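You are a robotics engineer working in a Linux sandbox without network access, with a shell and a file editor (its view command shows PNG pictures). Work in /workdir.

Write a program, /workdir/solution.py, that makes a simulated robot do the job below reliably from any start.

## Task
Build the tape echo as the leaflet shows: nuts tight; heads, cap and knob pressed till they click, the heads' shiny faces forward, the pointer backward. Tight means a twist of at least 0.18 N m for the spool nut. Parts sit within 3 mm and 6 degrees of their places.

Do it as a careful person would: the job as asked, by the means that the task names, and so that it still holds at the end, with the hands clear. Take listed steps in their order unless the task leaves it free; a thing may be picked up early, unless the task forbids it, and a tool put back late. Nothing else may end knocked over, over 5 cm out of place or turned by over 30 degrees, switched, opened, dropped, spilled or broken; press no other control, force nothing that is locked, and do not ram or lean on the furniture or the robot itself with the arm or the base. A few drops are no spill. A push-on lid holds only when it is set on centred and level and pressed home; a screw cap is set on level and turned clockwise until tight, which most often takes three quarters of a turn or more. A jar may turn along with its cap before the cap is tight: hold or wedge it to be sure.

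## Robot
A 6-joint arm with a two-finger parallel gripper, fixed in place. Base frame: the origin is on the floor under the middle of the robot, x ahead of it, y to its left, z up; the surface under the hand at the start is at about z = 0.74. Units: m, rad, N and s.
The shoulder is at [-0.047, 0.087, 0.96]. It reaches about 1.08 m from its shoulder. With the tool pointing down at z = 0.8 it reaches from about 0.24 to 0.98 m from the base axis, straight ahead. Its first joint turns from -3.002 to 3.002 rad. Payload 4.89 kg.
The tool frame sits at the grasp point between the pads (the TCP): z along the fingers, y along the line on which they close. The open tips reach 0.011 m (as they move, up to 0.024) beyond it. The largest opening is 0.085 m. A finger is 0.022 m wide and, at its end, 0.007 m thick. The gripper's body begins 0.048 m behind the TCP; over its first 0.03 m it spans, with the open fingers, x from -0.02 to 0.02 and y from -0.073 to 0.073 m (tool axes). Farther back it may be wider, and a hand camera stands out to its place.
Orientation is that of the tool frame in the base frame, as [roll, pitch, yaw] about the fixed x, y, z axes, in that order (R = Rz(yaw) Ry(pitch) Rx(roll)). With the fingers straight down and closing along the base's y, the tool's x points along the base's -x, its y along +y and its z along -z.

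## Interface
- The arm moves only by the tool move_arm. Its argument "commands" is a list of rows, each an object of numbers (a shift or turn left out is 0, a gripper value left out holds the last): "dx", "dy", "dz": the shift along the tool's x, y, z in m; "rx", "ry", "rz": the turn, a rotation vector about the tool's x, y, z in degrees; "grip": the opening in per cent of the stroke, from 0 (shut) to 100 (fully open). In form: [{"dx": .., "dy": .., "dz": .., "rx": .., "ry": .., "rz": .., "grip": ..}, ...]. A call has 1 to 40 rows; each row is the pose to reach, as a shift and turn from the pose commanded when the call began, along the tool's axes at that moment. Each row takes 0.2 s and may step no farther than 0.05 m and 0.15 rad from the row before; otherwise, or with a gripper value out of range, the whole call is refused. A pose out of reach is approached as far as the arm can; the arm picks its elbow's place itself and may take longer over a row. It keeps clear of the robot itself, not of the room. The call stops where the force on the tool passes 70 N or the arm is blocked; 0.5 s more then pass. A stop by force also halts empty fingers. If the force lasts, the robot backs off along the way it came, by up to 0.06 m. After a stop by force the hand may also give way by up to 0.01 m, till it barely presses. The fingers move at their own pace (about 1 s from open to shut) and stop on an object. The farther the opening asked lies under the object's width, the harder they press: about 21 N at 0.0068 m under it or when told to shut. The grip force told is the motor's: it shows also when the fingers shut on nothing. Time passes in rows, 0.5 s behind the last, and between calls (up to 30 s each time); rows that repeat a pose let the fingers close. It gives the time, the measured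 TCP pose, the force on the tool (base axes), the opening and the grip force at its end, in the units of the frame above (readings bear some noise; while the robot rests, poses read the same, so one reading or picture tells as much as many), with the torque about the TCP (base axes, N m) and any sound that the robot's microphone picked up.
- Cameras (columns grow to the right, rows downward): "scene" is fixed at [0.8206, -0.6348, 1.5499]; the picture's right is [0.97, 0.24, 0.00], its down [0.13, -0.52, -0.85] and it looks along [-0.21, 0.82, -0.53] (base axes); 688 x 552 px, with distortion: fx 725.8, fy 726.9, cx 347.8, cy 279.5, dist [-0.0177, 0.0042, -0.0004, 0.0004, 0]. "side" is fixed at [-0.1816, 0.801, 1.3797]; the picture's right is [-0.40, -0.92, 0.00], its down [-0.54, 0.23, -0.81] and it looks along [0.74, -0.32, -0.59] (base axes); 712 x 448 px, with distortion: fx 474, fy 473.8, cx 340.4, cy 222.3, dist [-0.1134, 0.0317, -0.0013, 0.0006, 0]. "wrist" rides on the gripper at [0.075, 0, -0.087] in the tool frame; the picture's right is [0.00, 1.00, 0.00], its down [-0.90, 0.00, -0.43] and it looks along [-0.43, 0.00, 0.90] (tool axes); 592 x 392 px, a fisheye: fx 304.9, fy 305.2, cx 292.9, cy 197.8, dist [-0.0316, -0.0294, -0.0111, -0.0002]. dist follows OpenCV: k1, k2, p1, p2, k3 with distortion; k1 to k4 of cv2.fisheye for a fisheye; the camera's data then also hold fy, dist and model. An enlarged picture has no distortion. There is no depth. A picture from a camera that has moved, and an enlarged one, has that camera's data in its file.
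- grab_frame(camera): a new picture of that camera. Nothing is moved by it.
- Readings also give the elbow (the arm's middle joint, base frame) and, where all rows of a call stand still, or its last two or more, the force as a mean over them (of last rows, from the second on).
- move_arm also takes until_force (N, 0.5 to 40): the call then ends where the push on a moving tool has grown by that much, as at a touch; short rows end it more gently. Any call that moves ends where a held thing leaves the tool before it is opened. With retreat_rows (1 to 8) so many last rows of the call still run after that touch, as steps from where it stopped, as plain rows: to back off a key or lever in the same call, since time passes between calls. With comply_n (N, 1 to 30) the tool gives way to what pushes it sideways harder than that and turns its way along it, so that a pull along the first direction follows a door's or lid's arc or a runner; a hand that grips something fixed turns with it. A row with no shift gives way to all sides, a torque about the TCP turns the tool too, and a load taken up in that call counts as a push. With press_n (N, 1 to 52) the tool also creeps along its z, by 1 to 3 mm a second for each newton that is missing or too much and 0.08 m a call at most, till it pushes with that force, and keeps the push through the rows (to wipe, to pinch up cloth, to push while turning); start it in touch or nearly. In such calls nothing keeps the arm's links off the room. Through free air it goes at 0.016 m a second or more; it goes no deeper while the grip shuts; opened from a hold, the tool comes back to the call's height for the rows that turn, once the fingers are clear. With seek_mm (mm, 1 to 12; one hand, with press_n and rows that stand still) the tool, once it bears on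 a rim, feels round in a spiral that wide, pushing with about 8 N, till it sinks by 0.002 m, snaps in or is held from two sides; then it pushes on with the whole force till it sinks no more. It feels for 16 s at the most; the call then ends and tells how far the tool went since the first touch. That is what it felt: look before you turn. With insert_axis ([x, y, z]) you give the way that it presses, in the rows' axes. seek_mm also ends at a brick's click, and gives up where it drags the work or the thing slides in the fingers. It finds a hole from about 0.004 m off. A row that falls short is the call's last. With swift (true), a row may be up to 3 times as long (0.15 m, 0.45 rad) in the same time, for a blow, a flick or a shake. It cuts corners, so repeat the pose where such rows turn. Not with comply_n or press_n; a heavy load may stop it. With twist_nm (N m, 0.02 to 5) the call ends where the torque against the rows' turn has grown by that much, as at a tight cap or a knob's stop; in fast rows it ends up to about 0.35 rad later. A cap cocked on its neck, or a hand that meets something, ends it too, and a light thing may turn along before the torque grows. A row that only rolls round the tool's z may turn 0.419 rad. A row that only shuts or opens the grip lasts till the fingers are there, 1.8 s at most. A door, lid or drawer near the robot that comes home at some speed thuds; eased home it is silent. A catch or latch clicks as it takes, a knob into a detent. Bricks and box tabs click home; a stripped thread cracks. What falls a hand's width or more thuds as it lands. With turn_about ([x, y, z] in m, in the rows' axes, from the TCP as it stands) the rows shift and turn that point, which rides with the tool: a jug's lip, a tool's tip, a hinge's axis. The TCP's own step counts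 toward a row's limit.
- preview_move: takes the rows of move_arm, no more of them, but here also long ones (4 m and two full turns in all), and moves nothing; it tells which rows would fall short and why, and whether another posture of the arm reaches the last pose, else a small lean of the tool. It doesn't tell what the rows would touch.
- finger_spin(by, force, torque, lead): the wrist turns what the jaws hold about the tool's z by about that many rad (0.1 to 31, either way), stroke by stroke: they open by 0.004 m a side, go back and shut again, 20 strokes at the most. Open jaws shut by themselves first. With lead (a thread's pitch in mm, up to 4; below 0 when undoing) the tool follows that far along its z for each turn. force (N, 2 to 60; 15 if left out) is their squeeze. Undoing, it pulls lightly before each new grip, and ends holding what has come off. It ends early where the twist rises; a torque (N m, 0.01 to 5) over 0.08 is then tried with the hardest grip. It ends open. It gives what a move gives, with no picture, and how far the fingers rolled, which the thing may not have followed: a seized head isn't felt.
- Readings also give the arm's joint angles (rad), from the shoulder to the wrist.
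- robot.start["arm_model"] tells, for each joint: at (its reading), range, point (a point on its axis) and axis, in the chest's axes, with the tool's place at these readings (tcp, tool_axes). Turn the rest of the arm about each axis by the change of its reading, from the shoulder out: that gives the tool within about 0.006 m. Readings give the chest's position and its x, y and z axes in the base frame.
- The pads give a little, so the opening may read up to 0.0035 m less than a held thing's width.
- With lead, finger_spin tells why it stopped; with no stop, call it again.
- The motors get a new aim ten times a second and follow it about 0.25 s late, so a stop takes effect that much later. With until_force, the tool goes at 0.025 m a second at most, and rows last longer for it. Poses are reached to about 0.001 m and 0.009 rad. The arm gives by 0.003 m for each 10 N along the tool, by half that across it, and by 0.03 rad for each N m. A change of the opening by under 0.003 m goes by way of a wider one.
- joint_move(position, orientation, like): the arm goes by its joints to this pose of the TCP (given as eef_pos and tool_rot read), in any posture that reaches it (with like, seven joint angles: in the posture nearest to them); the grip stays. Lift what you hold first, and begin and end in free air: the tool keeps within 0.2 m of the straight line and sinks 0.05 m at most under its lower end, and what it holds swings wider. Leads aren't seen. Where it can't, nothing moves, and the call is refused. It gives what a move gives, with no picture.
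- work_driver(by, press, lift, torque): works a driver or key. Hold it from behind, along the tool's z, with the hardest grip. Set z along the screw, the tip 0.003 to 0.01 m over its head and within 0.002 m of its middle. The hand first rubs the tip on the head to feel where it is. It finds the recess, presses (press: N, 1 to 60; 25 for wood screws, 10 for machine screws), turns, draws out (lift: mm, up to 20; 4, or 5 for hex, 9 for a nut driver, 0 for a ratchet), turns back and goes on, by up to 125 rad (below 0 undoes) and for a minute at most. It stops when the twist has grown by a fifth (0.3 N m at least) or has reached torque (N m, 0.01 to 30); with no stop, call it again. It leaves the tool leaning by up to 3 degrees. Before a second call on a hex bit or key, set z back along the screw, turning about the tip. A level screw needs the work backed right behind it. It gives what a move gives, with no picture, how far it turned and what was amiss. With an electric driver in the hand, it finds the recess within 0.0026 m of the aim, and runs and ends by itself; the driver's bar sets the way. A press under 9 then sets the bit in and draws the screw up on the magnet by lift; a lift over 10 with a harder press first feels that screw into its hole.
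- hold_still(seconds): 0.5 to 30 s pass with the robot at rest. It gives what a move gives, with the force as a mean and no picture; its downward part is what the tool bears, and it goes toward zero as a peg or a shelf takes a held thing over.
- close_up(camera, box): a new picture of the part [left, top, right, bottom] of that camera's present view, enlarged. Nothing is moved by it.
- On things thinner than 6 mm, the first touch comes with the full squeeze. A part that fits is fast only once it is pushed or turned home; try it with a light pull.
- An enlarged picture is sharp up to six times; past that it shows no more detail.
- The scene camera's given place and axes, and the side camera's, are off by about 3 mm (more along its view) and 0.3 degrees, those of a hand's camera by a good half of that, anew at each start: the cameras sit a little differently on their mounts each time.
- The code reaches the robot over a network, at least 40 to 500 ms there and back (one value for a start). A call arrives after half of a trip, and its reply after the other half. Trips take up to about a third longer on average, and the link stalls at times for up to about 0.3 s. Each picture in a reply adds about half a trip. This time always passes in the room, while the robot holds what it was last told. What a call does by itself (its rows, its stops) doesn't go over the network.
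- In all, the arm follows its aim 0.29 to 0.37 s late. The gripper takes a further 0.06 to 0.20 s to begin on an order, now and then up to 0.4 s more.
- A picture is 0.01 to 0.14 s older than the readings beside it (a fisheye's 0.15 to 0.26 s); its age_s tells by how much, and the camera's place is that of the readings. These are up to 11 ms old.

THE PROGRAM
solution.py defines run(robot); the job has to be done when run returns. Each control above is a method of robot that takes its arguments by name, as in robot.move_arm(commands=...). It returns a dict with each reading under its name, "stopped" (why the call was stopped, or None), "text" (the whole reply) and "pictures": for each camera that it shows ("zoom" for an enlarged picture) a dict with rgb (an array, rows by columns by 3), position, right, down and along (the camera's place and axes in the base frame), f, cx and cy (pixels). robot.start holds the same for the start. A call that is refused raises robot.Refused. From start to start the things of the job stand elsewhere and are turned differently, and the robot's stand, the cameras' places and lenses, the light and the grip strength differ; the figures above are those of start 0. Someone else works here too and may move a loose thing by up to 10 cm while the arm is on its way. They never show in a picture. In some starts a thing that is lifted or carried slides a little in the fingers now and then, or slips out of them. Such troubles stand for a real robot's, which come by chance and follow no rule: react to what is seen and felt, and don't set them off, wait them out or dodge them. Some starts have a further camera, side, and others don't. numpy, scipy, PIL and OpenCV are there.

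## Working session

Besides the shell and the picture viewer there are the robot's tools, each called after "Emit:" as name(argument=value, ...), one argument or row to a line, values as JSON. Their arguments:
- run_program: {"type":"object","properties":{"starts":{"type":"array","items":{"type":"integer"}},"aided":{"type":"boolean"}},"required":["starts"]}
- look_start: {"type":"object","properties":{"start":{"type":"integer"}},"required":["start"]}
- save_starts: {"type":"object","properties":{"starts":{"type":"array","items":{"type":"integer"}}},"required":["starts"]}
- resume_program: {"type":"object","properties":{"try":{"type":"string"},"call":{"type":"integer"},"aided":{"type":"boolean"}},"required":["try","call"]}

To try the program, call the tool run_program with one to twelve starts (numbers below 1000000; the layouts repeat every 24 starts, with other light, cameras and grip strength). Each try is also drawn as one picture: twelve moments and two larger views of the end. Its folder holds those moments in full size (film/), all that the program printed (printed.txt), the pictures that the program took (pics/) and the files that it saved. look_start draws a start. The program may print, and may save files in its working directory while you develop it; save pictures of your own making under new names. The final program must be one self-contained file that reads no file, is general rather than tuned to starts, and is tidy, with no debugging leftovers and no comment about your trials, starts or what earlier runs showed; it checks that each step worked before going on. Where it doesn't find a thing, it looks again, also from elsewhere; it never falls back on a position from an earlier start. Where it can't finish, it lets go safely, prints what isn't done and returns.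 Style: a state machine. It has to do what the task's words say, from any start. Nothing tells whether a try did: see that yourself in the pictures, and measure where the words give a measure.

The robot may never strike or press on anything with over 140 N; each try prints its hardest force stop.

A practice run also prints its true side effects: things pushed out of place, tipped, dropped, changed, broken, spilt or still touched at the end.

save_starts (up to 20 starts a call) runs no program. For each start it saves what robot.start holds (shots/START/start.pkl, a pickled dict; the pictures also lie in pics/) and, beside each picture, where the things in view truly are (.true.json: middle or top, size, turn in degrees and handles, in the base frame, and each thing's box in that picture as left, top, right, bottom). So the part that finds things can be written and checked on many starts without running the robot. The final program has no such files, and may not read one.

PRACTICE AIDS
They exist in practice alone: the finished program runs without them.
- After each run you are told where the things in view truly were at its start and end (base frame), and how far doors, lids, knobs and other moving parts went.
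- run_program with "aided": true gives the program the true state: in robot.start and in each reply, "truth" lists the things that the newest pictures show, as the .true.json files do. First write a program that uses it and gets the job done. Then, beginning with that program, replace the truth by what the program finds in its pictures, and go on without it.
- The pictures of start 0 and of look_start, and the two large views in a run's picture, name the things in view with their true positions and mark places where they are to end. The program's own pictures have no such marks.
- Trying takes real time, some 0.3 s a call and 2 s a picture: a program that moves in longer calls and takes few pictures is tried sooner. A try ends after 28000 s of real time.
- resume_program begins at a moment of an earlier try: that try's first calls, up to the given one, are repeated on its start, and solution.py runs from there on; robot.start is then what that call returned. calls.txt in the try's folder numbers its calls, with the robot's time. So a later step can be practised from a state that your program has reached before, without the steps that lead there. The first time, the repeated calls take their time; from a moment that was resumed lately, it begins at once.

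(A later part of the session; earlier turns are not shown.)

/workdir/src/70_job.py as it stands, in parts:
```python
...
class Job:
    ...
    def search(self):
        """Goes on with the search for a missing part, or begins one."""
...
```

Emit:
run_program(
  starts=[24,25,26,27,28,29,30,31],
  aided=false,
)

```text
start 24: the program ran to its end; ended at 949 s after 457 calls; force stops 0; side effects: none; picture: runs/022_start24/film.png
truly, at the start (base frame, m): head cover middle [0.418, 0.792, 0.761], turned 128.0 degrees; guide roller middle [0.898, 0.355, 0.76], turned 162.0 degrees; guide roller middle [0.816, 0.348, 0.76], turned -138.0 degrees; guide roller middle [0.663, 0.212, 0.748], turned -50.0 degrees; capstan sleeve middle [0.809, 0.173, 0.749], turned -30.0 degrees; pinch roller middle [0.733, 0.338, 0.76], turned -165.0 degrees; full spool middle [0.269, 0.676, 0.755], turned -151.0 degrees; empty spool middle [0.781, 0.414, 0.758], turned -45.0 degrees; erase head middle [0.593, 0.346, 0.756], turned 100.0 degrees; record head middle [0.504, 0.73, 0.762], turned 126.0 degrees; play head middle [0.499, 0.824, 0.75], turned -133.0 degrees; roller cap middle [0.837, 0.265, 0.759], turned 133.0 degrees; spool nut middle [0.535, 0.786, 0.746], turned -25.0 degrees; spool nut middle [0.528, 0.284, 0.746], turned -64.0 degrees; speed knob middle [0.878, 0.293, 0.761], turned 48.0 degrees
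truly, at the end (base frame, m): head cover middle [0.555, 0.482, 0.816], turned 135.0 degrees; guide roller middle [0.675, 0.417, 0.814], turned 178.0 degrees; guide roller middle [0.516, 0.575, 0.814], turned -94.0 degrees; guide roller middle [0.49, 0.528, 0.814], turned -54.0 degrees; capstan sleeve middle [0.635, 0.442, 0.815], turned 24.0 degrees; pinch roller middle [0.618, 0.425, 0.814], turned -179.0 degrees; full spool middle [0.581, 0.592, 0.814], turned 154.0 degrees; empty spool middle [0.692, 0.482, 0.814], turned -40.0 degrees; erase head middle [0.535, 0.503, 0.813], turned -45.0 degrees; record head middle [0.556, 0.482, 0.813], turned -45.0 degrees; play head middle [0.577, 0.461, 0.813], turned -45.0 degrees; roller cap middle [0.618, 0.425, 0.831], turned 168.0 degrees; spool nut middle [0.582, 0.592, 0.827], turned -78.0 degrees; spool nut middle [0.692, 0.482, 0.827], turned -83.0 degrees; speed knob middle [0.64, 0.54, 0.815], turned -44.0 degrees; tape echo deck middle [0.604, 0.505, 0.793], turned -45.0 degrees
truly, parts that move: sliding door slides from 0 (shut) to 970 (open) mm: 970 at the start, 970 to 970 on the way, 970 at the end
FIND_DECK SURVEY ins pic SET_DOWN . . . . . . . . . . . . ins pic SET_DOWN ins pic car ins SCREW che ins pic car ins SCREW che . REVIEW real 1813 s

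start 25: the program ran to its end; ended at 934 s after 443 calls; force stops 0; side effects: none; picture: runs/022_start25/film.png
truly, at the start (base frame, m): head cover middle [0.374, 0.728, 0.766], turned -45.0 degrees; guide roller middle [0.845, 0.442, 0.748], turned -145.0 degrees; guide roller middle [0.896, 0.425, 0.748], turned 57.0 degrees; guide roller middle [0.583, 0.354, 0.748], turned 178.0 degrees; capstan sleeve middle [0.524, 0.41, 0.749], turned 32.0 degrees; pinch roller middle [0.784, 0.345, 0.76], turned 4.0 degrees; full spool middle [0.464, 0.81, 0.755], turned 25.0 degrees; empty spool middle [0.655, 0.195, 0.746], turned -85.0 degrees; erase head middle [0.248, 0.739, 0.762], turned -40.0 degrees; record head middle [0.394, 0.854, 0.762], turned 101.0 degrees; play head middle [0.449, 0.428, 0.75], turned -44.0 degrees; roller cap middle [0.877, 0.269, 0.749], turned 31.0 degrees; spool nut middle [0.367, 0.799, 0.758], turned -34.0 degrees; spool nut middle [0.789, 0.433, 0.758], turned 21.0 degrees; speed knob middle [0.857, 0.382, 0.761], turned 87.0 degrees; tape echo deck middle [0.569, 0.541, 0.793], turned -45.0 degrees
truly, at the end (base frame, m): head cover middle [0.52, 0.517, 0.816], turned -45.0 degrees; guide roller middle [0.48, 0.612, 0.814], turned -90.0 degrees; guide roller middle [0.453, 0.565, 0.814], turned 154.0 degrees; guide roller middle [0.639, 0.453, 0.814], turned 174.0 degrees; capstan sleeve middle [0.6, 0.479, 0.815], turned 39.0 degrees; pinch roller middle [0.582, 0.461, 0.814], turned -1.0 degrees; full spool middle [0.546, 0.629, 0.814], turned -15.0 degrees; empty spool middle [0.656, 0.519, 0.814], turned -28.0 degrees; erase head middle [0.499, 0.54, 0.813], turned -45.0 degrees; record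 head middle [0.52, 0.518, 0.813], turned -45.0 degrees; play head middle [0.542, 0.497, 0.813], turned -45.0 degrees; roller cap middle [0.582, 0.461, 0.831], turned 30.0 degrees; spool nut middle [0.656, 0.518, 0.827], turned -109.0 degrees; spool nut middle [0.546, 0.629, 0.827], turned 30.0 degrees; speed knob middle [0.604, 0.576, 0.815], turned -47.0 degrees; tape echo deck middle [0.568, 0.541, 0.793], turned -45.0 degrees
truly, parts that move: sliding door slides from 0 (shut) to 970 (open) mm: 970 at the start, 970 to 970 on the way, 970 at the end
FIND_DECK SURVEY . . . . . . . . . ins pic SET_DOWN . ins pic ins ins pic SET_DOWN . . ins pic car ins SCREW che ins pic car ins SCREW che . REVIEW real 1721 s

start 26: the program ran to its end; ended at 980 s after 456 calls; force stops 0; side effects: none; picture: runs/022_start26/film.png
truly, at the start (base frame, m): head cover middle [0.503, 0.779, 0.761], turned 81.0 degrees; guide roller middle [0.958, 0.317, 0.748], turned -58.0 degrees; guide roller middle [0.851, 0.134, 0.748], turned 4.0 degrees; guide roller middle [0.85, 0.188, 0.76], turned -40.0 degrees; capstan sleeve middle [0.72, 0.212, 0.748], turned -47.0 degrees; pinch roller middle [0.942, 0.195, 0.748], turned 56.0 degrees; full spool middle [0.548, 0.647, 0.758], turned -45.0 degrees; empty spool middle [0.823, 0.3, 0.758], turned -44.0 degrees; erase head middle [0.387, 0.654, 0.762], turned -143.0 degrees; record head middle [0.561, 0.363, 0.75], turned 93.0 degrees; play head middle [0.52, 0.588, 0.762], turned 99.0 degrees; roller cap middle [0.53, 0.407, 0.747], turned -16.0 degrees; spool nut middle [0.268, 0.487, 0.746], turned 23.0 degrees; spool nut middle [0.743, 0.141, 0.746], turned 82.0 degrees; speed knob middle [0.973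, 0.25, 0.753], turned -145.0 degrees
truly, at the end (base frame, m): head cover middle [0.593, 0.447, 0.816], turned 135.0 degrees; guide roller middle [0.553, 0.54, 0.814], turned 25.0 degrees; guide roller middle [0.526, 0.494, 0.814], turned 8.0 degrees; guide roller middle [0.711, 0.383, 0.814], turned -16.0 degrees; capstan sleeve middle [0.671, 0.407, 0.815], turned -23.0 degrees; pinch roller middle [0.653, 0.39, 0.814], turned 82.0 degrees; full spool middle [0.618, 0.557, 0.814], turned -50.0 degrees; empty spool middle [0.728, 0.447, 0.814], turned -29.0 degrees; erase head middle [0.571, 0.469, 0.813], turned -45.0 degrees; record head middle [0.592, 0.447, 0.813], turned -45.0 degrees; play head middle [0.613, 0.426, 0.813], turned -45.0 degrees; roller cap middle [0.654, 0.39, 0.831], turned -21.0 degrees; spool nut middle [0.728, 0.447, 0.827], turned -13.0 degrees; spool nut middle [0.618, 0.558, 0.827], turned 62.0 degrees; speed knob middle [0.676, 0.505, 0.815], turned -44.0 degrees; tape echo deck middle [0.64, 0.47, 0.793], turned -45.0 degrees
truly, parts that move: sliding door slides from 0 (shut) to 970 (open) mm: 970 at the start, 970 to 970 on the way, 970 at the end
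FIND_DECK SURVEY . . . ins pic car car ins che . . . ins pic SET_DOWN . . . . . ins pic car ins SCREW che ins pic car ins SCREW che ins pic SET_DOWN . REVIEW real 1805 s

start 27: the program ran to its end; ended at 875 s after 402 calls; force stops 0; side effects: none; picture: runs/022_start27/film.png
truly, at the start (base frame, m): head cover middle [0.357, 0.651, 0.761], turned -108.0 degrees; guide roller middle [0.83, 0.305, 0.76], turned 154.0 degrees; guide roller middle [0.79, 0.168, 0.748], turned 25.0 degrees; guide roller middle [0.941, 0.317, 0.76], turned -176.0 degrees; capstan sleeve middle [0.88, 0.395, 0.761], turned -171.0 degrees; pinch roller middle [0.725, 0.227, 0.748], turned -122.0 degrees; full spool middle [0.523, 0.658, 0.758], turned 62.0 degrees; empty spool middle [0.941, 0.197, 0.746], turned 2.0 degrees; erase head middle [0.538, 0.757, 0.762], turned -18.0 degrees; record head middle [0.489, 0.764, 0.762], turned -108.0 degrees; play head middle [0.571, 0.711, 0.762], turned -17.0 degrees; roller cap middle [0.868, 0.157, 0.747], turned 123.0 degrees; spool nut middle [0.59, 0.817, 0.746], turned -117.0 degrees; spool nut middle [0.836, 0.436, 0.758], turned 32.0 degrees; speed knob middle [0.825, 0.245, 0.761], turned -171.0 degrees
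truly, at the end (base frame, m): head cover middle [0.628, 0.482, 0.816], turned -45.0 degrees; guide roller middle [0.746, 0.417, 0.814], turned 160.0 degrees; guide roller middle [0.588, 0.576, 0.814], turned 93.0 degrees; guide roller middle [0.561, 0.529, 0.814], turned 150.0 degrees; capstan sleeve middle [0.707, 0.442, 0.815], turned -165.0 degrees; pinch roller middle [0.689, 0.425, 0.814], turned -128.0 degrees; full spool middle [0.653, 0.592, 0.814], turned 46.0 degrees; empty spool middle [0.763, 0.482, 0.814], turned 37.0 degrees; erase head middle [0.606, 0.504, 0.813], turned -45.0 degrees; record head middle [0.628, 0.483, 0.813], turned -45.0 degrees; play head middle [0.649, 0.461, 0.813], turned -45.0 degrees; roller cap middle [0.689, 0.425, 0.831], turned 98.0 degrees; spool nut middle [0.653, 0.593, 0.827], turned 171.0 degrees; spool nut middle [0.763, 0.482, 0.827], turned 4.0 degrees; speed knob middle [0.711, 0.54, 0.815], turned -47.0 degrees; tape echo leaflet middle [0.796, 0.626, 0.888], turned -45.0 degrees
truly, parts that move: sliding door slides from 0 (shut) to 970 (open) mm: 970 at the start, 970 to 970 on the way, 970 at the end
FIND_DECK SURVEY . . . . . . . . . . . . ins pic SET_DOWN ins pic car ins SCREW che ins pic car ins SCREW che . REVIEW real 1664 s

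start 28: the program ran to its end; ended at 922 s after 464 calls; force stops 0; side effects: none; picture: runs/022_start28/film.png
truly, at the start (base frame, m): head cover middle [0.481, 0.622, 0.766], turned -45.0 degrees; guide roller middle [0.984, 0.189, 0.748], turned 30.0 degrees; guide roller middle [0.846, 0.259, 0.76], turned 80.0 degrees; guide roller middle [0.954, 0.114, 0.748], turned 155.0 degrees; capstan sleeve middle [0.996, 0.238, 0.761], turned -1.0 degrees; pinch roller middle [0.95, 0.257, 0.76], turned 180.0 degrees; full spool middle [0.327, 0.542, 0.746], turned -44.0 degrees; empty spool middle [0.686, 0.112, 0.746], turned 173.0 degrees; erase head middle [0.576, 0.636, 0.762], turned 73.0 degrees; record head middle [0.553, 0.574, 0.762], turned 45.0 degrees; play head middle [0.595, 0.588, 0.762], turned 26.0 degrees; roller cap middle [0.647, 0.261, 0.747], turned -75.0 degrees; spool nut middle [0.546, 0.696, 0.758], turned -72.0 degrees; spool nut middle [0.781, 0.119, 0.746], turned 56.0 degrees; speed knob middle [0.815, 0.193, 0.761], turned -17.0 degrees
truly, at the end (base frame, m): head cover middle [0.628, 0.413, 0.816], turned -45.0 degrees; guide roller middle [0.56, 0.46, 0.814], turned 5.0 degrees; guide roller middle [0.745, 0.347, 0.814], turned 77.0 degrees; guide roller middle [0.587, 0.506, 0.814], turned 177.0 degrees; capstan sleeve middle [0.705, 0.373, 0.815], turned 19.0 degrees; pinch roller middle [0.688, 0.355, 0.814], turned -162.0 degrees; full spool middle [0.652, 0.523, 0.814], turned -27.0 degrees; empty spool middle [0.762, 0.412, 0.814], turned -172.0 degrees; erase head middle [0.606, 0.434, 0.813], turned -45.0 degrees; record head middle [0.627, 0.413, 0.813], turned -45.0 degrees; play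 head middle [0.648, 0.391, 0.813], turned -45.0 degrees; roller cap middle [0.688, 0.355, 0.831], turned -74.0 degrees; spool nut middle [0.763, 0.412, 0.827], turned -96.0 degrees; spool nut middle [0.652, 0.523, 0.827], turned 101.0 degrees; speed knob middle [0.71, 0.47, 0.815], turned -43.0 degrees; tape echo leaflet middle [0.796, 0.555, 0.888], turned -45.0 degrees
truly, parts that move: sliding door slides from 0 (shut) to 970 (open) mm: 970 at the start, 970 to 970 on the way, 970 at the end
FIND_DECK SURVEY ins pic ins . . ins pic SET_DOWN ins pic car car ins che ins pic car car ins che . . . . . . . . ins pic car ins SCREW che ins pic car ins SCREW che . REVIEW real 1721 s

start 29: the program ran to its end; ended at 957 s after 437 calls; force stops 0; side effects: none; picture: runs/022_start29/film.png
truly, at the start (base frame, m): head cover middle [0.41, 0.693, 0.766], turned -45.0 degrees; guide roller middle [0.852, 0.32, 0.76], turned 119.0 degrees; guide roller middle [0.895, 0.205, 0.748], turned 80.0 degrees; guide roller middle [0.794, 0.292, 0.76], turned -135.0 degrees; capstan sleeve middle [0.923, 0.272, 0.749], turned 4.0 degrees; pinch roller middle [0.916, 0.354, 0.756], turned -69.0 degrees; full spool middle [0.412, 0.851, 0.755], turned 170.0 degrees; empty spool middle [0.658, 0.26, 0.746], turned 136.0 degrees; erase head middle [0.323, 0.745, 0.762], turned 46.0 degrees; record head middle [0.531, 0.811, 0.75], turned -139.0 degrees; play head middle [0.532, 0.387, 0.75], turned 36.0 degrees; roller cap middle [0.743, 0.24, 0.759], turned -161.0 degrees; spool nut middle [0.325, 0.638, 0.758], turned -105.0 degrees; spool nut middle [0.532, 0.32, 0.746], turned 66.0 degrees; speed knob middle [0.684, 0.202, 0.749], turned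 -128.0 degrees
truly, at the end (base frame, m): head cover middle [0.556, 0.481, 0.816], turned -45.0 degrees; guide roller middle [0.49, 0.528, 0.814], turned 104.0 degrees; guide roller middle [0.675, 0.417, 0.814], turned 166.0 degrees; guide roller middle [0.517, 0.575, 0.814], turned -129.0 degrees; capstan sleeve middle [0.635, 0.442, 0.815], turned 58.0 degrees; pinch roller middle [0.617, 0.424, 0.814], turned -58.0 degrees; full spool middle [0.582, 0.592, 0.814], turned -176.0 degrees; empty spool middle [0.692, 0.482, 0.814], turned -179.0 degrees; erase head middle [0.535, 0.503, 0.813], turned -45.0 degrees; record head middle [0.556, 0.482, 0.813], turned -45.0 degrees; play head middle [0.577, 0.461, 0.813], turned -45.0 degrees; roller cap middle [0.618, 0.425, 0.831], turned -126.0 degrees; spool nut middle [0.582, 0.592, 0.827], turned -124.0 degrees; spool nut middle [0.692, 0.482, 0.827], turned 49.0 degrees; speed knob middle [0.64, 0.54, 0.815], turned -48.0 degrees; sliding door middle [0.793, 0.678, 1.041], slid to 0.97 (shut 0.0, open 0.97)
truly, parts that move: sliding door slides from 0 (shut) to 970 (open) mm: 970 at the start, 970 to 970 on the way, 970 at the end
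FIND_DECK SURVEY . ins pic SET_DOWN . . . . ins pic ins . . . ins pic SET_DOWN . . ins pic SET_DOWN . . ins pic car ins SCREW che ins pic car ins SCREW che . REVIEW real 1730 s

start 30: the program ran to its end; ended at 1111 s after 465 calls; force stops 0; side effects: none; picture: runs/022_start30/film.png
truly, at the start (base frame, m): head cover middle [0.545, 0.84, 0.761], turned 93.0 degrees; guide roller middle [0.832, 0.252, 0.76], turned -66.0 degrees; guide roller middle [0.986, 0.361, 0.748], turned 29.0 degrees; guide roller middle [0.77, 0.231, 0.75], turned 137.0 degrees; capstan sleeve middle [0.87, 0.272, 0.761], turned 90.0 degrees; pinch roller middle [0.602, 0.34, 0.748], turned 9.0 degrees; full spool middle [0.583, 0.682, 0.758], turned -45.0 degrees; empty spool middle [0.968, 0.228, 0.746], turned -82.0 degrees; erase head middle [0.354, 0.594, 0.75], turned 69.0 degrees; record head middle [0.424, 0.762, 0.762], turned 13.0 degrees; play head middle [0.389, 0.625, 0.75], turned -133.0 degrees; roller cap middle [0.6, 0.411, 0.747], turned -166.0 degrees; spool nut middle [0.392, 0.694, 0.758], turned 63.0 degrees; spool nut middle [0.639, 0.282, 0.746], turned 123.0 degrees; speed knob middle [0.92, 0.149, 0.749], turned -15.0 degrees; tape echo deck middle [0.675, 0.506, 0.793], turned -45.0 degrees
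truly, at the end (base frame, m): head cover middle [0.627, 0.483, 0.816], turned 135.0 degrees; guide roller middle [0.588, 0.577, 0.814], turned -60.0 degrees; guide roller middle [0.561, 0.53, 0.814], turned 56.0 degrees; guide roller middle [0.745, 0.418, 0.814], turned -79.0 degrees; capstan sleeve middle [0.706, 0.443, 0.815], turned 105.0 degrees; pinch roller middle [0.689, 0.426, 0.814], turned 4.0 degrees; full spool middle [0.652, 0.593, 0.814], turned -51.0 degrees; empty spool middle [0.762, 0.482, 0.814], turned -97.0 degrees; erase head middle [0.606, 0.504, 0.813], turned -45.0 degrees; record head middle [0.627, 0.483, 0.813], turned -45.0 degrees; play head middle [0.648, 0.462, 0.813], turned -45.0 degrees; roller cap middle [0.688, 0.426, 0.831], turned -171.0 degrees; spool nut middle [0.763, 0.483, 0.827], turned 7.0 degrees; spool nut middle [0.652, 0.593, 0.827], turned 100.0 degrees; speed knob middle [0.71, 0.541, 0.815], turned -43.0 degrees; tape echo leaflet middle [0.796, 0.626, 0.888], turned -45.0 degrees
truly, parts that move: sliding door slides from 0 (shut) to 970 (open) mm: 970 at the start, 970 to 970 on the way, 970 at the end
FIND_DECK SURVEY . . . ins pic SET_DOWN . ins pic SET_DOWN . . ins pic SET_DOWN ins pic car car ins che . . . . . ins pic car ins SCREW che ins pic car ins SCREW che . REVIEW real 1873 s

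start 31: the program ran to its end; ended at 958 s after 449 calls; force stops 0; side effects: none; picture: runs/022_start31/film.png
truly, at the start (base frame, m): head cover middle [0.622, 0.41, 0.766], turned -45.0 degrees; guide roller middle [0.927, -0.092, 0.748], turned 175.0 degrees; guide roller middle [0.97, -0.022, 0.76], turned 140.0 degrees; guide roller middle [0.842, -0.005, 0.748], turned 125.0 degrees; capstan sleeve middle [0.87, -0.041, 0.749], turned 159.0 degrees; pinch roller middle [1.059, -0.099, 0.748], turned 51.0 degrees; full spool middle [0.636, 0.529, 0.758], turned 74.0 degrees; empty spool middle [0.705, 0.029, 0.746], turned 38.0 degrees; erase head middle [0.756, 0.403, 0.762], turned 80.0 degrees; record head middle [0.745, 0.509, 0.75], turned 121.0 degrees; play head middle [0.704, 0.113, 0.75], turned -9.0 degrees; roller cap middle [0.912, 0.002, 0.759], turned 111.0 degrees; spool nut middle [0.537, 0.426, 0.758], turned -143.0 degrees; spool nut middle [0.923, 0.054, 0.758], turned -110.0 degrees; speed knob middle [1.01, -0.158, 0.749], turned -173.0 degrees; tape echo deck middle [0.817, 0.223, 0.793], turned -45.0 degrees
truly, at the end (base frame, m): head cover middle [0.767, 0.2, 0.816], turned -45.0 degrees; guide roller middle [0.729, 0.293, 0.814], turned -180.0 degrees; guide roller middle [0.887, 0.134, 0.814], turned 122.0 degrees; guide roller middle [0.702, 0.246, 0.814], turned 151.0 degrees; capstan sleeve middle [0.847, 0.159, 0.815], turned -175.0 degrees; pinch roller middle [0.829, 0.142, 0.814], turned 15.0 degrees; full spool middle [0.793, 0.31, 0.814], turned 71.0 degrees; empty spool middle [0.904, 0.199, 0.814], turned 62.0 degrees; erase head middle [0.747, 0.221, 0.813], turned -45.0 degrees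; record head middle [0.768, 0.2, 0.813], turned -45.0 degrees; play head middle [0.789, 0.178, 0.813], turned -45.0 degrees; roller cap middle [0.829, 0.142, 0.831], turned 136.0 degrees; spool nut middle [0.793, 0.31, 0.827], turned 125.0 degrees; spool nut middle [0.904, 0.2, 0.827], turned -134.0 degrees; speed knob middle [0.851, 0.258, 0.815], turned -47.0 degrees; tape echo leaflet middle [0.937, 0.344, 0.888], turned -45.0 degrees
truly, parts that move: sliding door slides from 0 (shut) to 970 (open) mm: 970 at the start, 970 to 970 on the way, 970 at the end
FIND_DECK SURVEY . ins pic SET_DOWN . . . . . . . ins pic SET_DOWN . . ins pic ins . . ins pic car ins SCREW che ins pic car ins SCREW che . REVIEW real 1756 s
```

```bash
cd /workdir; ls runs/022_start24; sed -n 1,5p runs/022_start24/calls.txt; cat runs/022_start24/printed.txt | cut -c1-300; grep -n -i "snap\|twist" runs/022_start24/log.txt | cut -c1-260
```

```text
calls.txt
film
film.png
log.pkl
log.txt
pics
printed.txt
solution.py
1 0.1 s close_up
2 3.6 s move_arm
3 3.6 s close_up
4 7.5 s move_arm
5 7.6 s close_up
FIND_DECK SURVEY ins pic SET_DOWN . . . . . . . . . . . . ins pic SET_DOWN ins pic car ins SCREW che ins pic car ins SCREW che . REVIEW real 1813 s
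108:    160.9 move_ comma=8 until=8 -> [-49.8, -48.8, 27.6] F [-0.2, 3.1, 1.5] Tz -0.02 gap 21.9 g 30.4 q6 1.40 heard: snap | stopped in row 8: the force on the tool changed by as much as was asked; the commanded pose now lies on the ro
139:    201.1 move_ comma=8 until=8 -> [-12.2, -49.2, 32.8] F [-0.5, 3.5, 0.9] Tz -0.01 gap 22.2 g 29.7 q6 1.28 heard: snap | stopped in row 8: the force on the tool changed by as much as was asked; the commanded pose now lies on the ro
172:    240.3 move_ comma=8 until=8 -> [14.3, -49.1, 29.8] F [3.7, 1.4, 0.2] Tz 0.02 gap 22.0 g 30.1 q6 -1.86 heard: snap | stopped in row 8: the force on the tool changed by as much as was asked; the commanded pose now lies on the ro
395:    516.6 move_ comma=8 press=14 -> [66.0, -47.1, 48.4] F [-3.05, 1.54, 12.49] Tz -0.1 gap 17.6 g 29.7 q6 -0.68 heard: snap
525:    683.3 move_ comma=15 twist=0.12 -> [-78.3, 46.2, 50.7] F [3.1, 2.5, -0.6] Tz 0.01 gap 25.0 g 29.6 q6 2.90 
529:    693.2 move_ comma=15 twist=0.12 -> [-78.2, 47.0, 51.1] F [4.3, 6.5, -0.4] Tz 0.01 gap 24.8 g 30.1 q6 2.90 
533:    704.3 move_ comma=15 twist=0.12 -> [-78.3, 47.4, 50.6] F [6.3, 5.8, -0.6] Tz 0.01 gap 24.9 g 29.2 q6 2.91 
538:    715.6 move_ comma=15 twist=0.12 -> [-78.4, 47.3, 50.1] F [5.8, 9.2, 0.0] Tz -0.01 gap 24.8 g 29.4 q6 2.90 
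542:    725.9 move_ comma=15 twist=0.12 -> [-78.2, 46.9, 49.7] F [3.0, 4.6, 1.0] Tz 0.04 gap 25.0 g 29.7 q6 2.90 
547:    737.0 move_ comma=15 twist=0.12 -> [-78.4, 47.7, 47.6] F [3.5, 3.9, -0.4] Tz -0.01 gap 24.5 g 29.8 q6 2.90 
551:    747.0 move_ comma=15 twist=0.12 -> [-78.2, 46.5, 48.1] F [2.4, 0.8, -1.0] Tz -0.12 gap 24.8 g 29.7 q6 1.06 stopped in row 12: the torque grew by the amount asked; the commanded pose is now the measured one
556:    758.8 move_ comma=38 twist=0.38 -> [-77.5, 46.2, 48.1] F [-1.3, 0.0, 0.6] Tz -0.03 gap 24.7 g 30.0 q6 -1.06 stopped in row 12: the torque grew by the amount asked; the commanded pose is now the measured one
601:    812.2 move_ comma=15 twist=0.12 -> [78.0, 46.2, 51.2] F [4.0, 2.5, -2.2] Tz 0.03 gap 24.8 g 29.7 q6 2.91 
605:    822.7 move_ comma=15 twist=0.12 -> [78.0, 47.4, 52.3] F [2.4, 5.7, -0.5] Tz -0.01 gap 24.7 g 29.8 q6 2.91 
610:    834.5 move_ comma=15 twist=0.12 -> [77.9, 47.1, 50.4] F [-0.4, 0.0, -0.4] Tz 0.02 gap 25.1 g 29.3 q6 2.89 
617:    847.5 move_ comma=15 twist=0.12 -> [77.6, 46.7, 48.6] F [2.5, 5.0, -0.2] Tz 0.02 gap 25.1 g 29.9 q6 2.91 
623:    860.3 move_ comma=15 twist=0.12 -> [77.8, 47.2, 48.9] F [4.6, -0.2, 0.4] Tz 0.04 gap 24.8 g 30.4 q6 2.90 
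628:    871.1 move_ comma=15 twist=0.12 -> [78.0, 46.8, 48.2] F [0.0, -0.4, -0.8] Tz 0.04 gap 24.7 g 29.7 q6 2.91 
633:    881.7 move_ comma=15 twist=0.12 -> [77.5, 46.3, 47.5] F [2.3, 0.3, 0.8] Tz -0.11 gap 24.4 g 29.4 q6 0.92 stopped in row 12: the torque grew by the amount asked; the commanded pose is now the measured one
637:    894.5 move_ comma=38 twist=0.31 -> [77.7, 46.8, 47.4] F [0.4, -1.2, 0.2] Tz -0.06 gap 24.8 g 29.6 q6 -0.54 stopped in row 26: the torque grew by the amount asked; the commanded pose is now the measured one
668:    932.3 move_ comma=8 until=8 -> [-0.5, 50.4, 33.1] F [0.4, 1.7, 0.6] Tz 0.04 gap 23.3 g 29.9 q6 1.53 heard: snap | stopped in row 8: the force on the tool changed by as much as was asked; the commanded pose now lies on the ro
```

View /workdir/runs/022_start24/film.png

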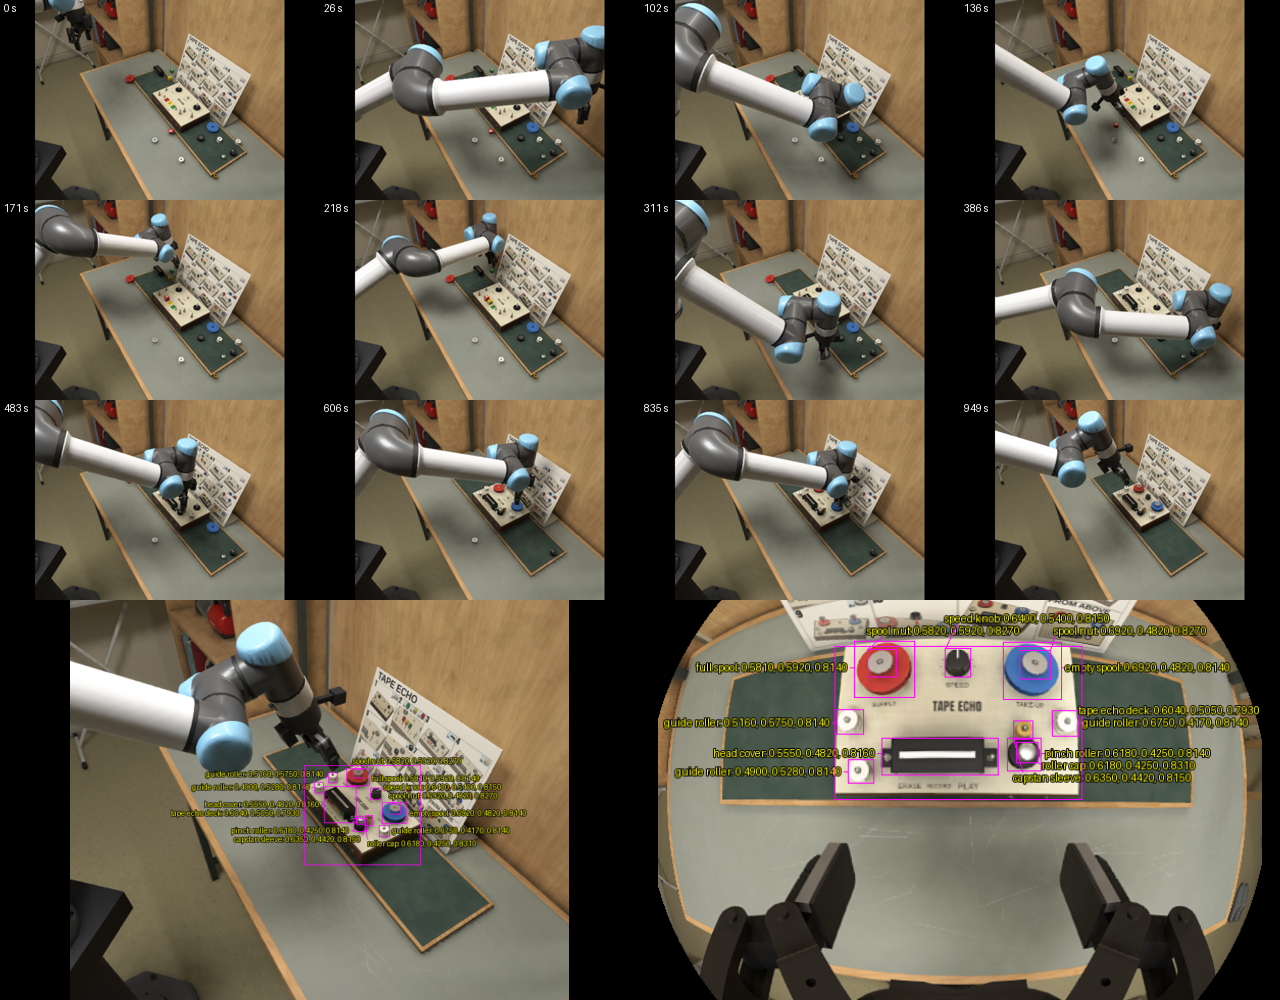

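```bash
cd /workdir; cat > dev/audit.py <<'E'
import sys,glob,re
for run in sys.argv[1:]:
  for d in sorted(glob.glob('/workdir/runs/%s_*'%run)):
    L=open(d+'/log.txt').read().split('\n'); st=''; snaps=[]; tw=[]; other=[]; F=0
    for l in L:
        if l and not l.startswith(' '): st=l.split('[')[0].strip()
        if 'heard:' in l:
            h=l.split('heard:')[1].split('|')[0].strip()
            (snaps if h.startswith('snap') else other).append(st.split()[-2][:4]+st.split()[-1][:4] if h.startswith('snap') else (st,h))
        m=re.search(r'comma=38 twist=([\d.]+)',l)
        if m: tw.append(m.group(1)+('!' if 'torque grew' in l else 'x'))
        if 'left the tool' in l or 'leaves' in l: other.append((st,'left'))
        m=re.search(r' F \[([^\]]*)\]',l)
        if m: F=max(F,sum(float(x)**2 for x in m.group(1).split(','))**.5)
    print(d[-12:],snaps,tw,other,'Fmax %.0f'%F)
E
python3 dev/audit.py 022; grep -n "^PICK\|^INSPECT\|^CARRY" runs/022_start25/log.txt | sed -n 28,45p
```

```text
/022_start24 ['erashead', 'recohead', 'playhead', 'rollcap', 'speeknob'] ['0.38!', '0.31!'] [] Fmax 13
/022_start25 ['erashead', 'recohead', 'playhead', 'rollcap', 'speeknob'] ['0.4!', '0.28!'] [] Fmax 13
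/022_start26 ['erashead', 'recohead', 'playhead', 'rollcap', 'speeknob'] ['0.37!', '0.31!'] [] Fmax 13
/022_start27 ['erashead', 'recohead', 'playhead', 'rollcap', 'speeknob'] ['0.31!', '0.38!'] [] Fmax 14
/022_start28 ['erashead', 'recohead', 'playhead', 'rollcap', 'speeknob'] ['0.32!', '0.34!'] [] Fmax 13
/022_start29 ['erashead', 'recohead', 'playhead', 'rollcap', 'speeknob'] ['0.39!', '0.35!'] [] Fmax 13
/022_start30 ['erashead', 'recohead', 'playhead', 'rollcap', 'speeknob'] ['0.35!', '0.36!'] [] Fmax 8
/022_start31 ['erashead', 'recohead', 'playhead', 'rollcap', 'speeknob'] ['0.32!', '0.33!'] [('PICK full spool', 'left')] Fmax 13
345:INSPECT roller cap [real 865 s, robot 430 s]
360:PICK roller cap [real 904 s, robot 447 s]
377:INSPECT roller cap [real 941 s, robot 486 s]
384:PICK roller cap [real 952 s, robot 491 s]
393:CARRY roller cap [real 965 s, robot 506 s]
410:INSPECT full spool [real 997 s, robot 524 s]
420:PICK full spool [real 1013 s, robot 533 s]
425:INSPECT full spool [real 1023 s, robot 542 s]
432:INSPECT full spool [real 1031 s, robot 547 s]
437:PICK full spool [real 1042 s, robot 555 s]
454:INSPECT full spool [real 1083 s, robot 590 s]
459:PICK full spool [real 1092 s, robot 594 s]
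468:CARRY full spool [real 1110 s, robot 607 s]
483:INSPECT empty spool [real 1137 s, robot 623 s]
488:PICK empty spool [real 1145 s, robot 627 s]
498:CARRY empty spool [real 1162 s, robot 641 s]
512:INSPECT spool nut [real 1189 s, robot 657 s]
518:PICK spool nut [real 1198 s, robot 661 s]
```

```bash
cd /workdir; grep -n -B32 -A22 "left the tool\|leaves" runs/022_start31/log.txt | cut -c1-250; echo; sed -n 410,440p runs/022_start25/log.txt | cut -c1-220
```

```text
396-CARRY roller cap [real 965 s, robot 528 s]
397-    531.0 move_ comma=10 -> [63.9, -47.0, 73.6] F [-0.41, 0.16, -0.16] Tz 0.03 gap 18.0 g 29.9 q6 -0.25 
398-    picture 77
399-   in_hand FLAT roller cap sc 0.62 w 0.340 at [63.5, -47.6, 51.1] tilt 0.3 yaw 69.9
400-     change [0.3, 0.0, 0.6] [-0.0, -0.2, -0.0]
401-INSERT roller cap [real 972 s, robot 531 s]
402-    533.9 move_ comma=2 until=7 -> [65.7, -45.9, 63.8] F [-0.3, 0.4, 1.0] Tz 0.0 gap 18.0 g 29.7 q6 -0.25 
403-    534.8 move_ comma=1 -> [66.4, -45.3, 63.6] F [0.0, 0.0, 0.1] Tz 0.03 gap 18.0 g 29.5 q6 -0.25 
404-    535.8 move_ comma=1 -> [66.4, -45.3, 63.7] F [-0.1, 1.0, 0.1] Tz -0.03 gap 18.0 g 29.6 q6 -0.25 
405-    536.8 move_ comma=1 -> [66.8, -46.5, 62.6] F [0.1, -0.3, -0.1] Tz 0.02 gap 18.0 g 29.1 q6 -0.25 
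406-    539.4 move_ comma=8 until=8 -> [66.4, -46.0, 50.8] F [-1.1, 0.4, 0.2] Tz 0.01 gap 18.0 g 29.5 q6 -0.25 stopped in row 8: the force on the tool changed by as much as was asked; the commanded pose now lies on the ro
407-    541.7 move_ comma=8 press=14 -> [66.4, -45.5, 48.7] F [-3.87, 3.17, 11.66] Tz 0.02 gap 18.0 g 29.1 q6 -0.25 heard: snap
408-    542.7 move_ comma=1 -> [66.4, -45.5, 48.7] F [0.3, 2.9, 5.7] Tz 0.05 gap 18.0 g 29.9 q6 -0.25 
409-    543.7 move_ comma=1 -> [66.4, -45.5, 48.7] F [0.17, 2.74, 5.61] Tz 0.09 gap 18.0 g 29.8 q6 -0.25 
410-    545.2 move_ comma=1 -> [66.4, -45.5, 48.7] F [0.15, 0.29, 0.04] Tz 0.02 gap 25.9 g 0.1 q6 -0.25 
411-    548.6 move_ comma=9 -> [66.1, -46.7, 96.2] F [-0.08, 0.0, 0.05] Tz -0.04 gap 85.3 g 0.0 q6 -0.25 
412-CHECK roller cap [real 1001 s, robot 549 s]
413-    picture 78
414-   on_post FLAT roller cap sc 0.81 w 0.467 at [66.1, -47.0, 27.6] tilt 0.1 yaw 0.0
415-CHOOSE roller cap [real 1004 s, robot 549 s]
416-INSPECT full spool [real 1004 s, robot 549 s]
417-    552.5 move_ comma=13 -> [-341.7, 98.4, 62.5] F [-0.35, 0.45, 0.08] Tz 0.0 gap 85.3 g 0.1 q6 -0.23 
418-    picture 79
419-   recognise FLAT full spool sc 0.89 w 0.734 at [-344.1, 89.0, -43.5] tilt 0.0 yaw 45.9
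420-    picture 80
421-PICK full spool [real 1013 s, robot 552 s]
422-   grasp direct True askew False tool tilt 0 tip [-0.0, -0.0, 5.2] width 58.0 open 70.0 goal [-344.1, 89.0, -25.8]
423-    558.5 move_ comma=7 -> [-346.4, 91.4, 25.1] F [-0.01, -0.01, -0.04] Tz 0.04 gap 70.4 g 0.1 q6 0.05 
424-    picture 81
425-   fresh FLAT full spool sc 0.88 w 0.725 at [-344.2, 88.5, -43.6] tilt 0.0 yaw 45.3
426-    559.8 move_ comma=1 -> [-344.3, 89.1, 23.8] F [0.4, -0.4, 0.6] Tz -0.03 gap 70.4 g 0.1 q6 0.05 
427-    563.1 move_ comma=13 until=7 -> [-343.9, 88.3, -25.6] F [0.0, 0.0, -0.1] Tz -0.02 gap 70.4 g 0.0 q6 0.05 
428:    565.5 move_ comma=1 -> [-343.9, 88.2, -25.3] F [0.06, -0.33, 0.37] Tz 0.05 gap 0.0 g 24.8 q6 0.05 stopped in row 1: the held thing left the tool; the commanded pose is now the measured one
429-    567.5 move_ comma=1 -> [-344.1, 88.4, -25.1] F [-0.16, 0.07, 0.12] Tz -0.02 gap 70.0 g 0.0 q6 0.05 
430-    569.3 move_ comma=5 -> [-345.6, 88.5, 23.8] F [1.3, -0.7, -0.1] Tz 0.0 gap 70.0 g 0.1 q6 0.05 
431-INSPECT full spool [real 1033 s, robot 569 s]
432-    571.6 move_ comma=6 -> [-343.4, 99.9, 66.0] F [0.13, -0.05, -0.08] Tz 0.01 gap 84.9 g 0.1 q6 -0.22 
433-    picture 82
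434-    picture 83
435-   found FLAT full spool sc 0.92 w 0.716 at [-327.4, 30.5, -43.5] tilt 0.0 yaw 45.6
436-CHOOSE full spool [real 1040 s, robot 572 s]
437-INSPECT full spool [real 1040 s, robot 572 s]
438-    575.2 move_ comma=5 -> [-325.5, 41.7, 65.2] F [-0.49, -0.5, -0.15] Tz 0.01 gap 84.9 g 0.0 q6 -0.27 
439-    picture 84
440-   recognise FLAT full spool sc 0.92 w 0.761 at [-327.2, 30.4, -43.5] tilt 0.0 yaw 45.9
441-    picture 85
442-PICK full spool [real 1048 s, robot 575 s]
443-   grasp direct True askew False tool tilt 0 tip [-0.0, 0.0, 5.3] width 58.0 open 70.0 goal [-327.2, 30.4, -25.8]
444-    581.9 move_ comma=7 -> [-326.2, 29.1, 24.9] F [-0.13, -0.12, -0.19] Tz 0.03 gap 70.1 g 0.1 q6 -0.54 
445-    picture 86
446-   fresh FLAT full spool sc 0.90 w 0.738 at [-327.5, 30.1, -43.5] tilt 0.0 yaw 46.4
447-    583.2 move_ comma=1 -> [-327.1, 30.8, 24.0] F [0.1, -0.2, 0.1] Tz -0.01 gap 70.1 g 0.1 q6 -0.53 
448-    586.6 move_ comma=13 until=7 -> [-328.5, 30.8, -26.2] F [0.1, 0.5, -0.8] Tz 0.02 gap 70.1 g 0.1 q6 -0.53 
449-    587.5 move_ comma=1 -> [-328.3, 30.0, -26.4] F [-0.5, 0.7, 0.1] Tz -0.02 gap 70.1 g 0.1 q6 -0.53 
450-    589.9 move_ comma=1 -> [-328.3, 30.0, -26.0] F [0.14, -0.05, 0.19] Tz 0.03 gap 57.6 g 29.2 q6 -0.53 

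INSPECT full spool [real 997 s, robot 524 s]
    527.0 move_ comma=12 -> [-265.8, 101.0, 64.3] F [-0.01, 0.41, -0.01] Tz 0.0 gap 85.2 g 0.1 q6 0.18 
    picture 79
   recognise LEAN full spool sc 0.79 w 0.640 at [-263.8, 115.6, -46.6] tilt 18.8 yaw 42.2
   recognise LEAN full spool sc 0.76 w 0.618 at [-264.0, 115.4, -46.4] tilt 19.0 yaw 43.3
    533.2 move_ comma=23 -> [-298.5, 116.7, 57.9] F [0.1, 0.19, -0.44] Tz -0.03 gap 85.2 g 0.1 q6 -1.38 
    picture 80
   recognise LEAN full spool sc 0.81 w 0.635 at [-263.8, 116.1, -46.9] tilt 18.0 yaw 43.3
   recognise LEAN full spool sc 0.80 w 0.629 at [-263.8, 116.2, -46.9] tilt 17.7 yaw 42.9
    picture 81
PICK full spool [real 1013 s, robot 533 s]
   grasp direct False askew False tool tilt 5 tip [-0.4, -0.2, 7.7] width 58.0 open 70.0 goal [-265.6, 115.7, -26.8]
    542.3 move_ comma=25 -> [-270.1, 116.2, 21.3] F [-0.13, 0.39, -0.35] Tz -0.01 gap 69.8 g 0.0 q6 0.46 
    picture 82
   fresh FLAT full spool sc 0.00 w 0.003 at [-263.3, 116.3, -46.9] tilt 18.0 yaw 48.8
INSPECT full spool [real 1023 s, robot 542 s]
    546.6 move_ comma=15 -> [-262.2, 102.1, 62.1] F [0.03, -0.17, -0.05] Tz 0.0 gap 85.2 g 0.1 q6 0.18 
    picture 83
    picture 84
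   found FLAT full spool sc 0.78 w 0.674 at [-256.9, 176.5, -55.5] tilt 0.0 yaw 44.7
   found FLAT spool nut sc 0.39 w 0.230 at [-222.3, 172.1, -49.0] tilt 90.0 yaw 154.5
CHOOSE full spool [real 1031 s, robot 547 s]
INSPECT full spool [real 1031 s, robot 547 s]
    554.7 move_ comma=31 -> [-256.8, 95.8, 20.0] F [0.41, -0.15, -0.18] Tz 0.02 gap 85.2 g 0.0 q6 -2.96 
    picture 85
   recognise FLAT full spool sc 0.91 w 0.728 at [-257.2, 176.6, -55.5] tilt 0.0 yaw 45.0
    picture 86
PICK full spool [real 1042 s, robot 555 s]
   grasp direct False askew False tool tilt 25 tip [-1.1, 0.0, 8.8] width 58.0 open 70.0 goal [-263.6, 170.2, -36.0]
    567.1 move_ comma=40 -> [-278.0, 151.8, 35.9] F [0.6, -0.4, -0.4] Tz -0.01 gap 70.2 g 0.1 q6 1.02 
    568.5 move_ comma=4 -> [-278.5, 155.9, 8.7] F [0.06, 0.08, -0.11] Tz 0.01 gap 70.2 g 0.0 q6 1.02 
```

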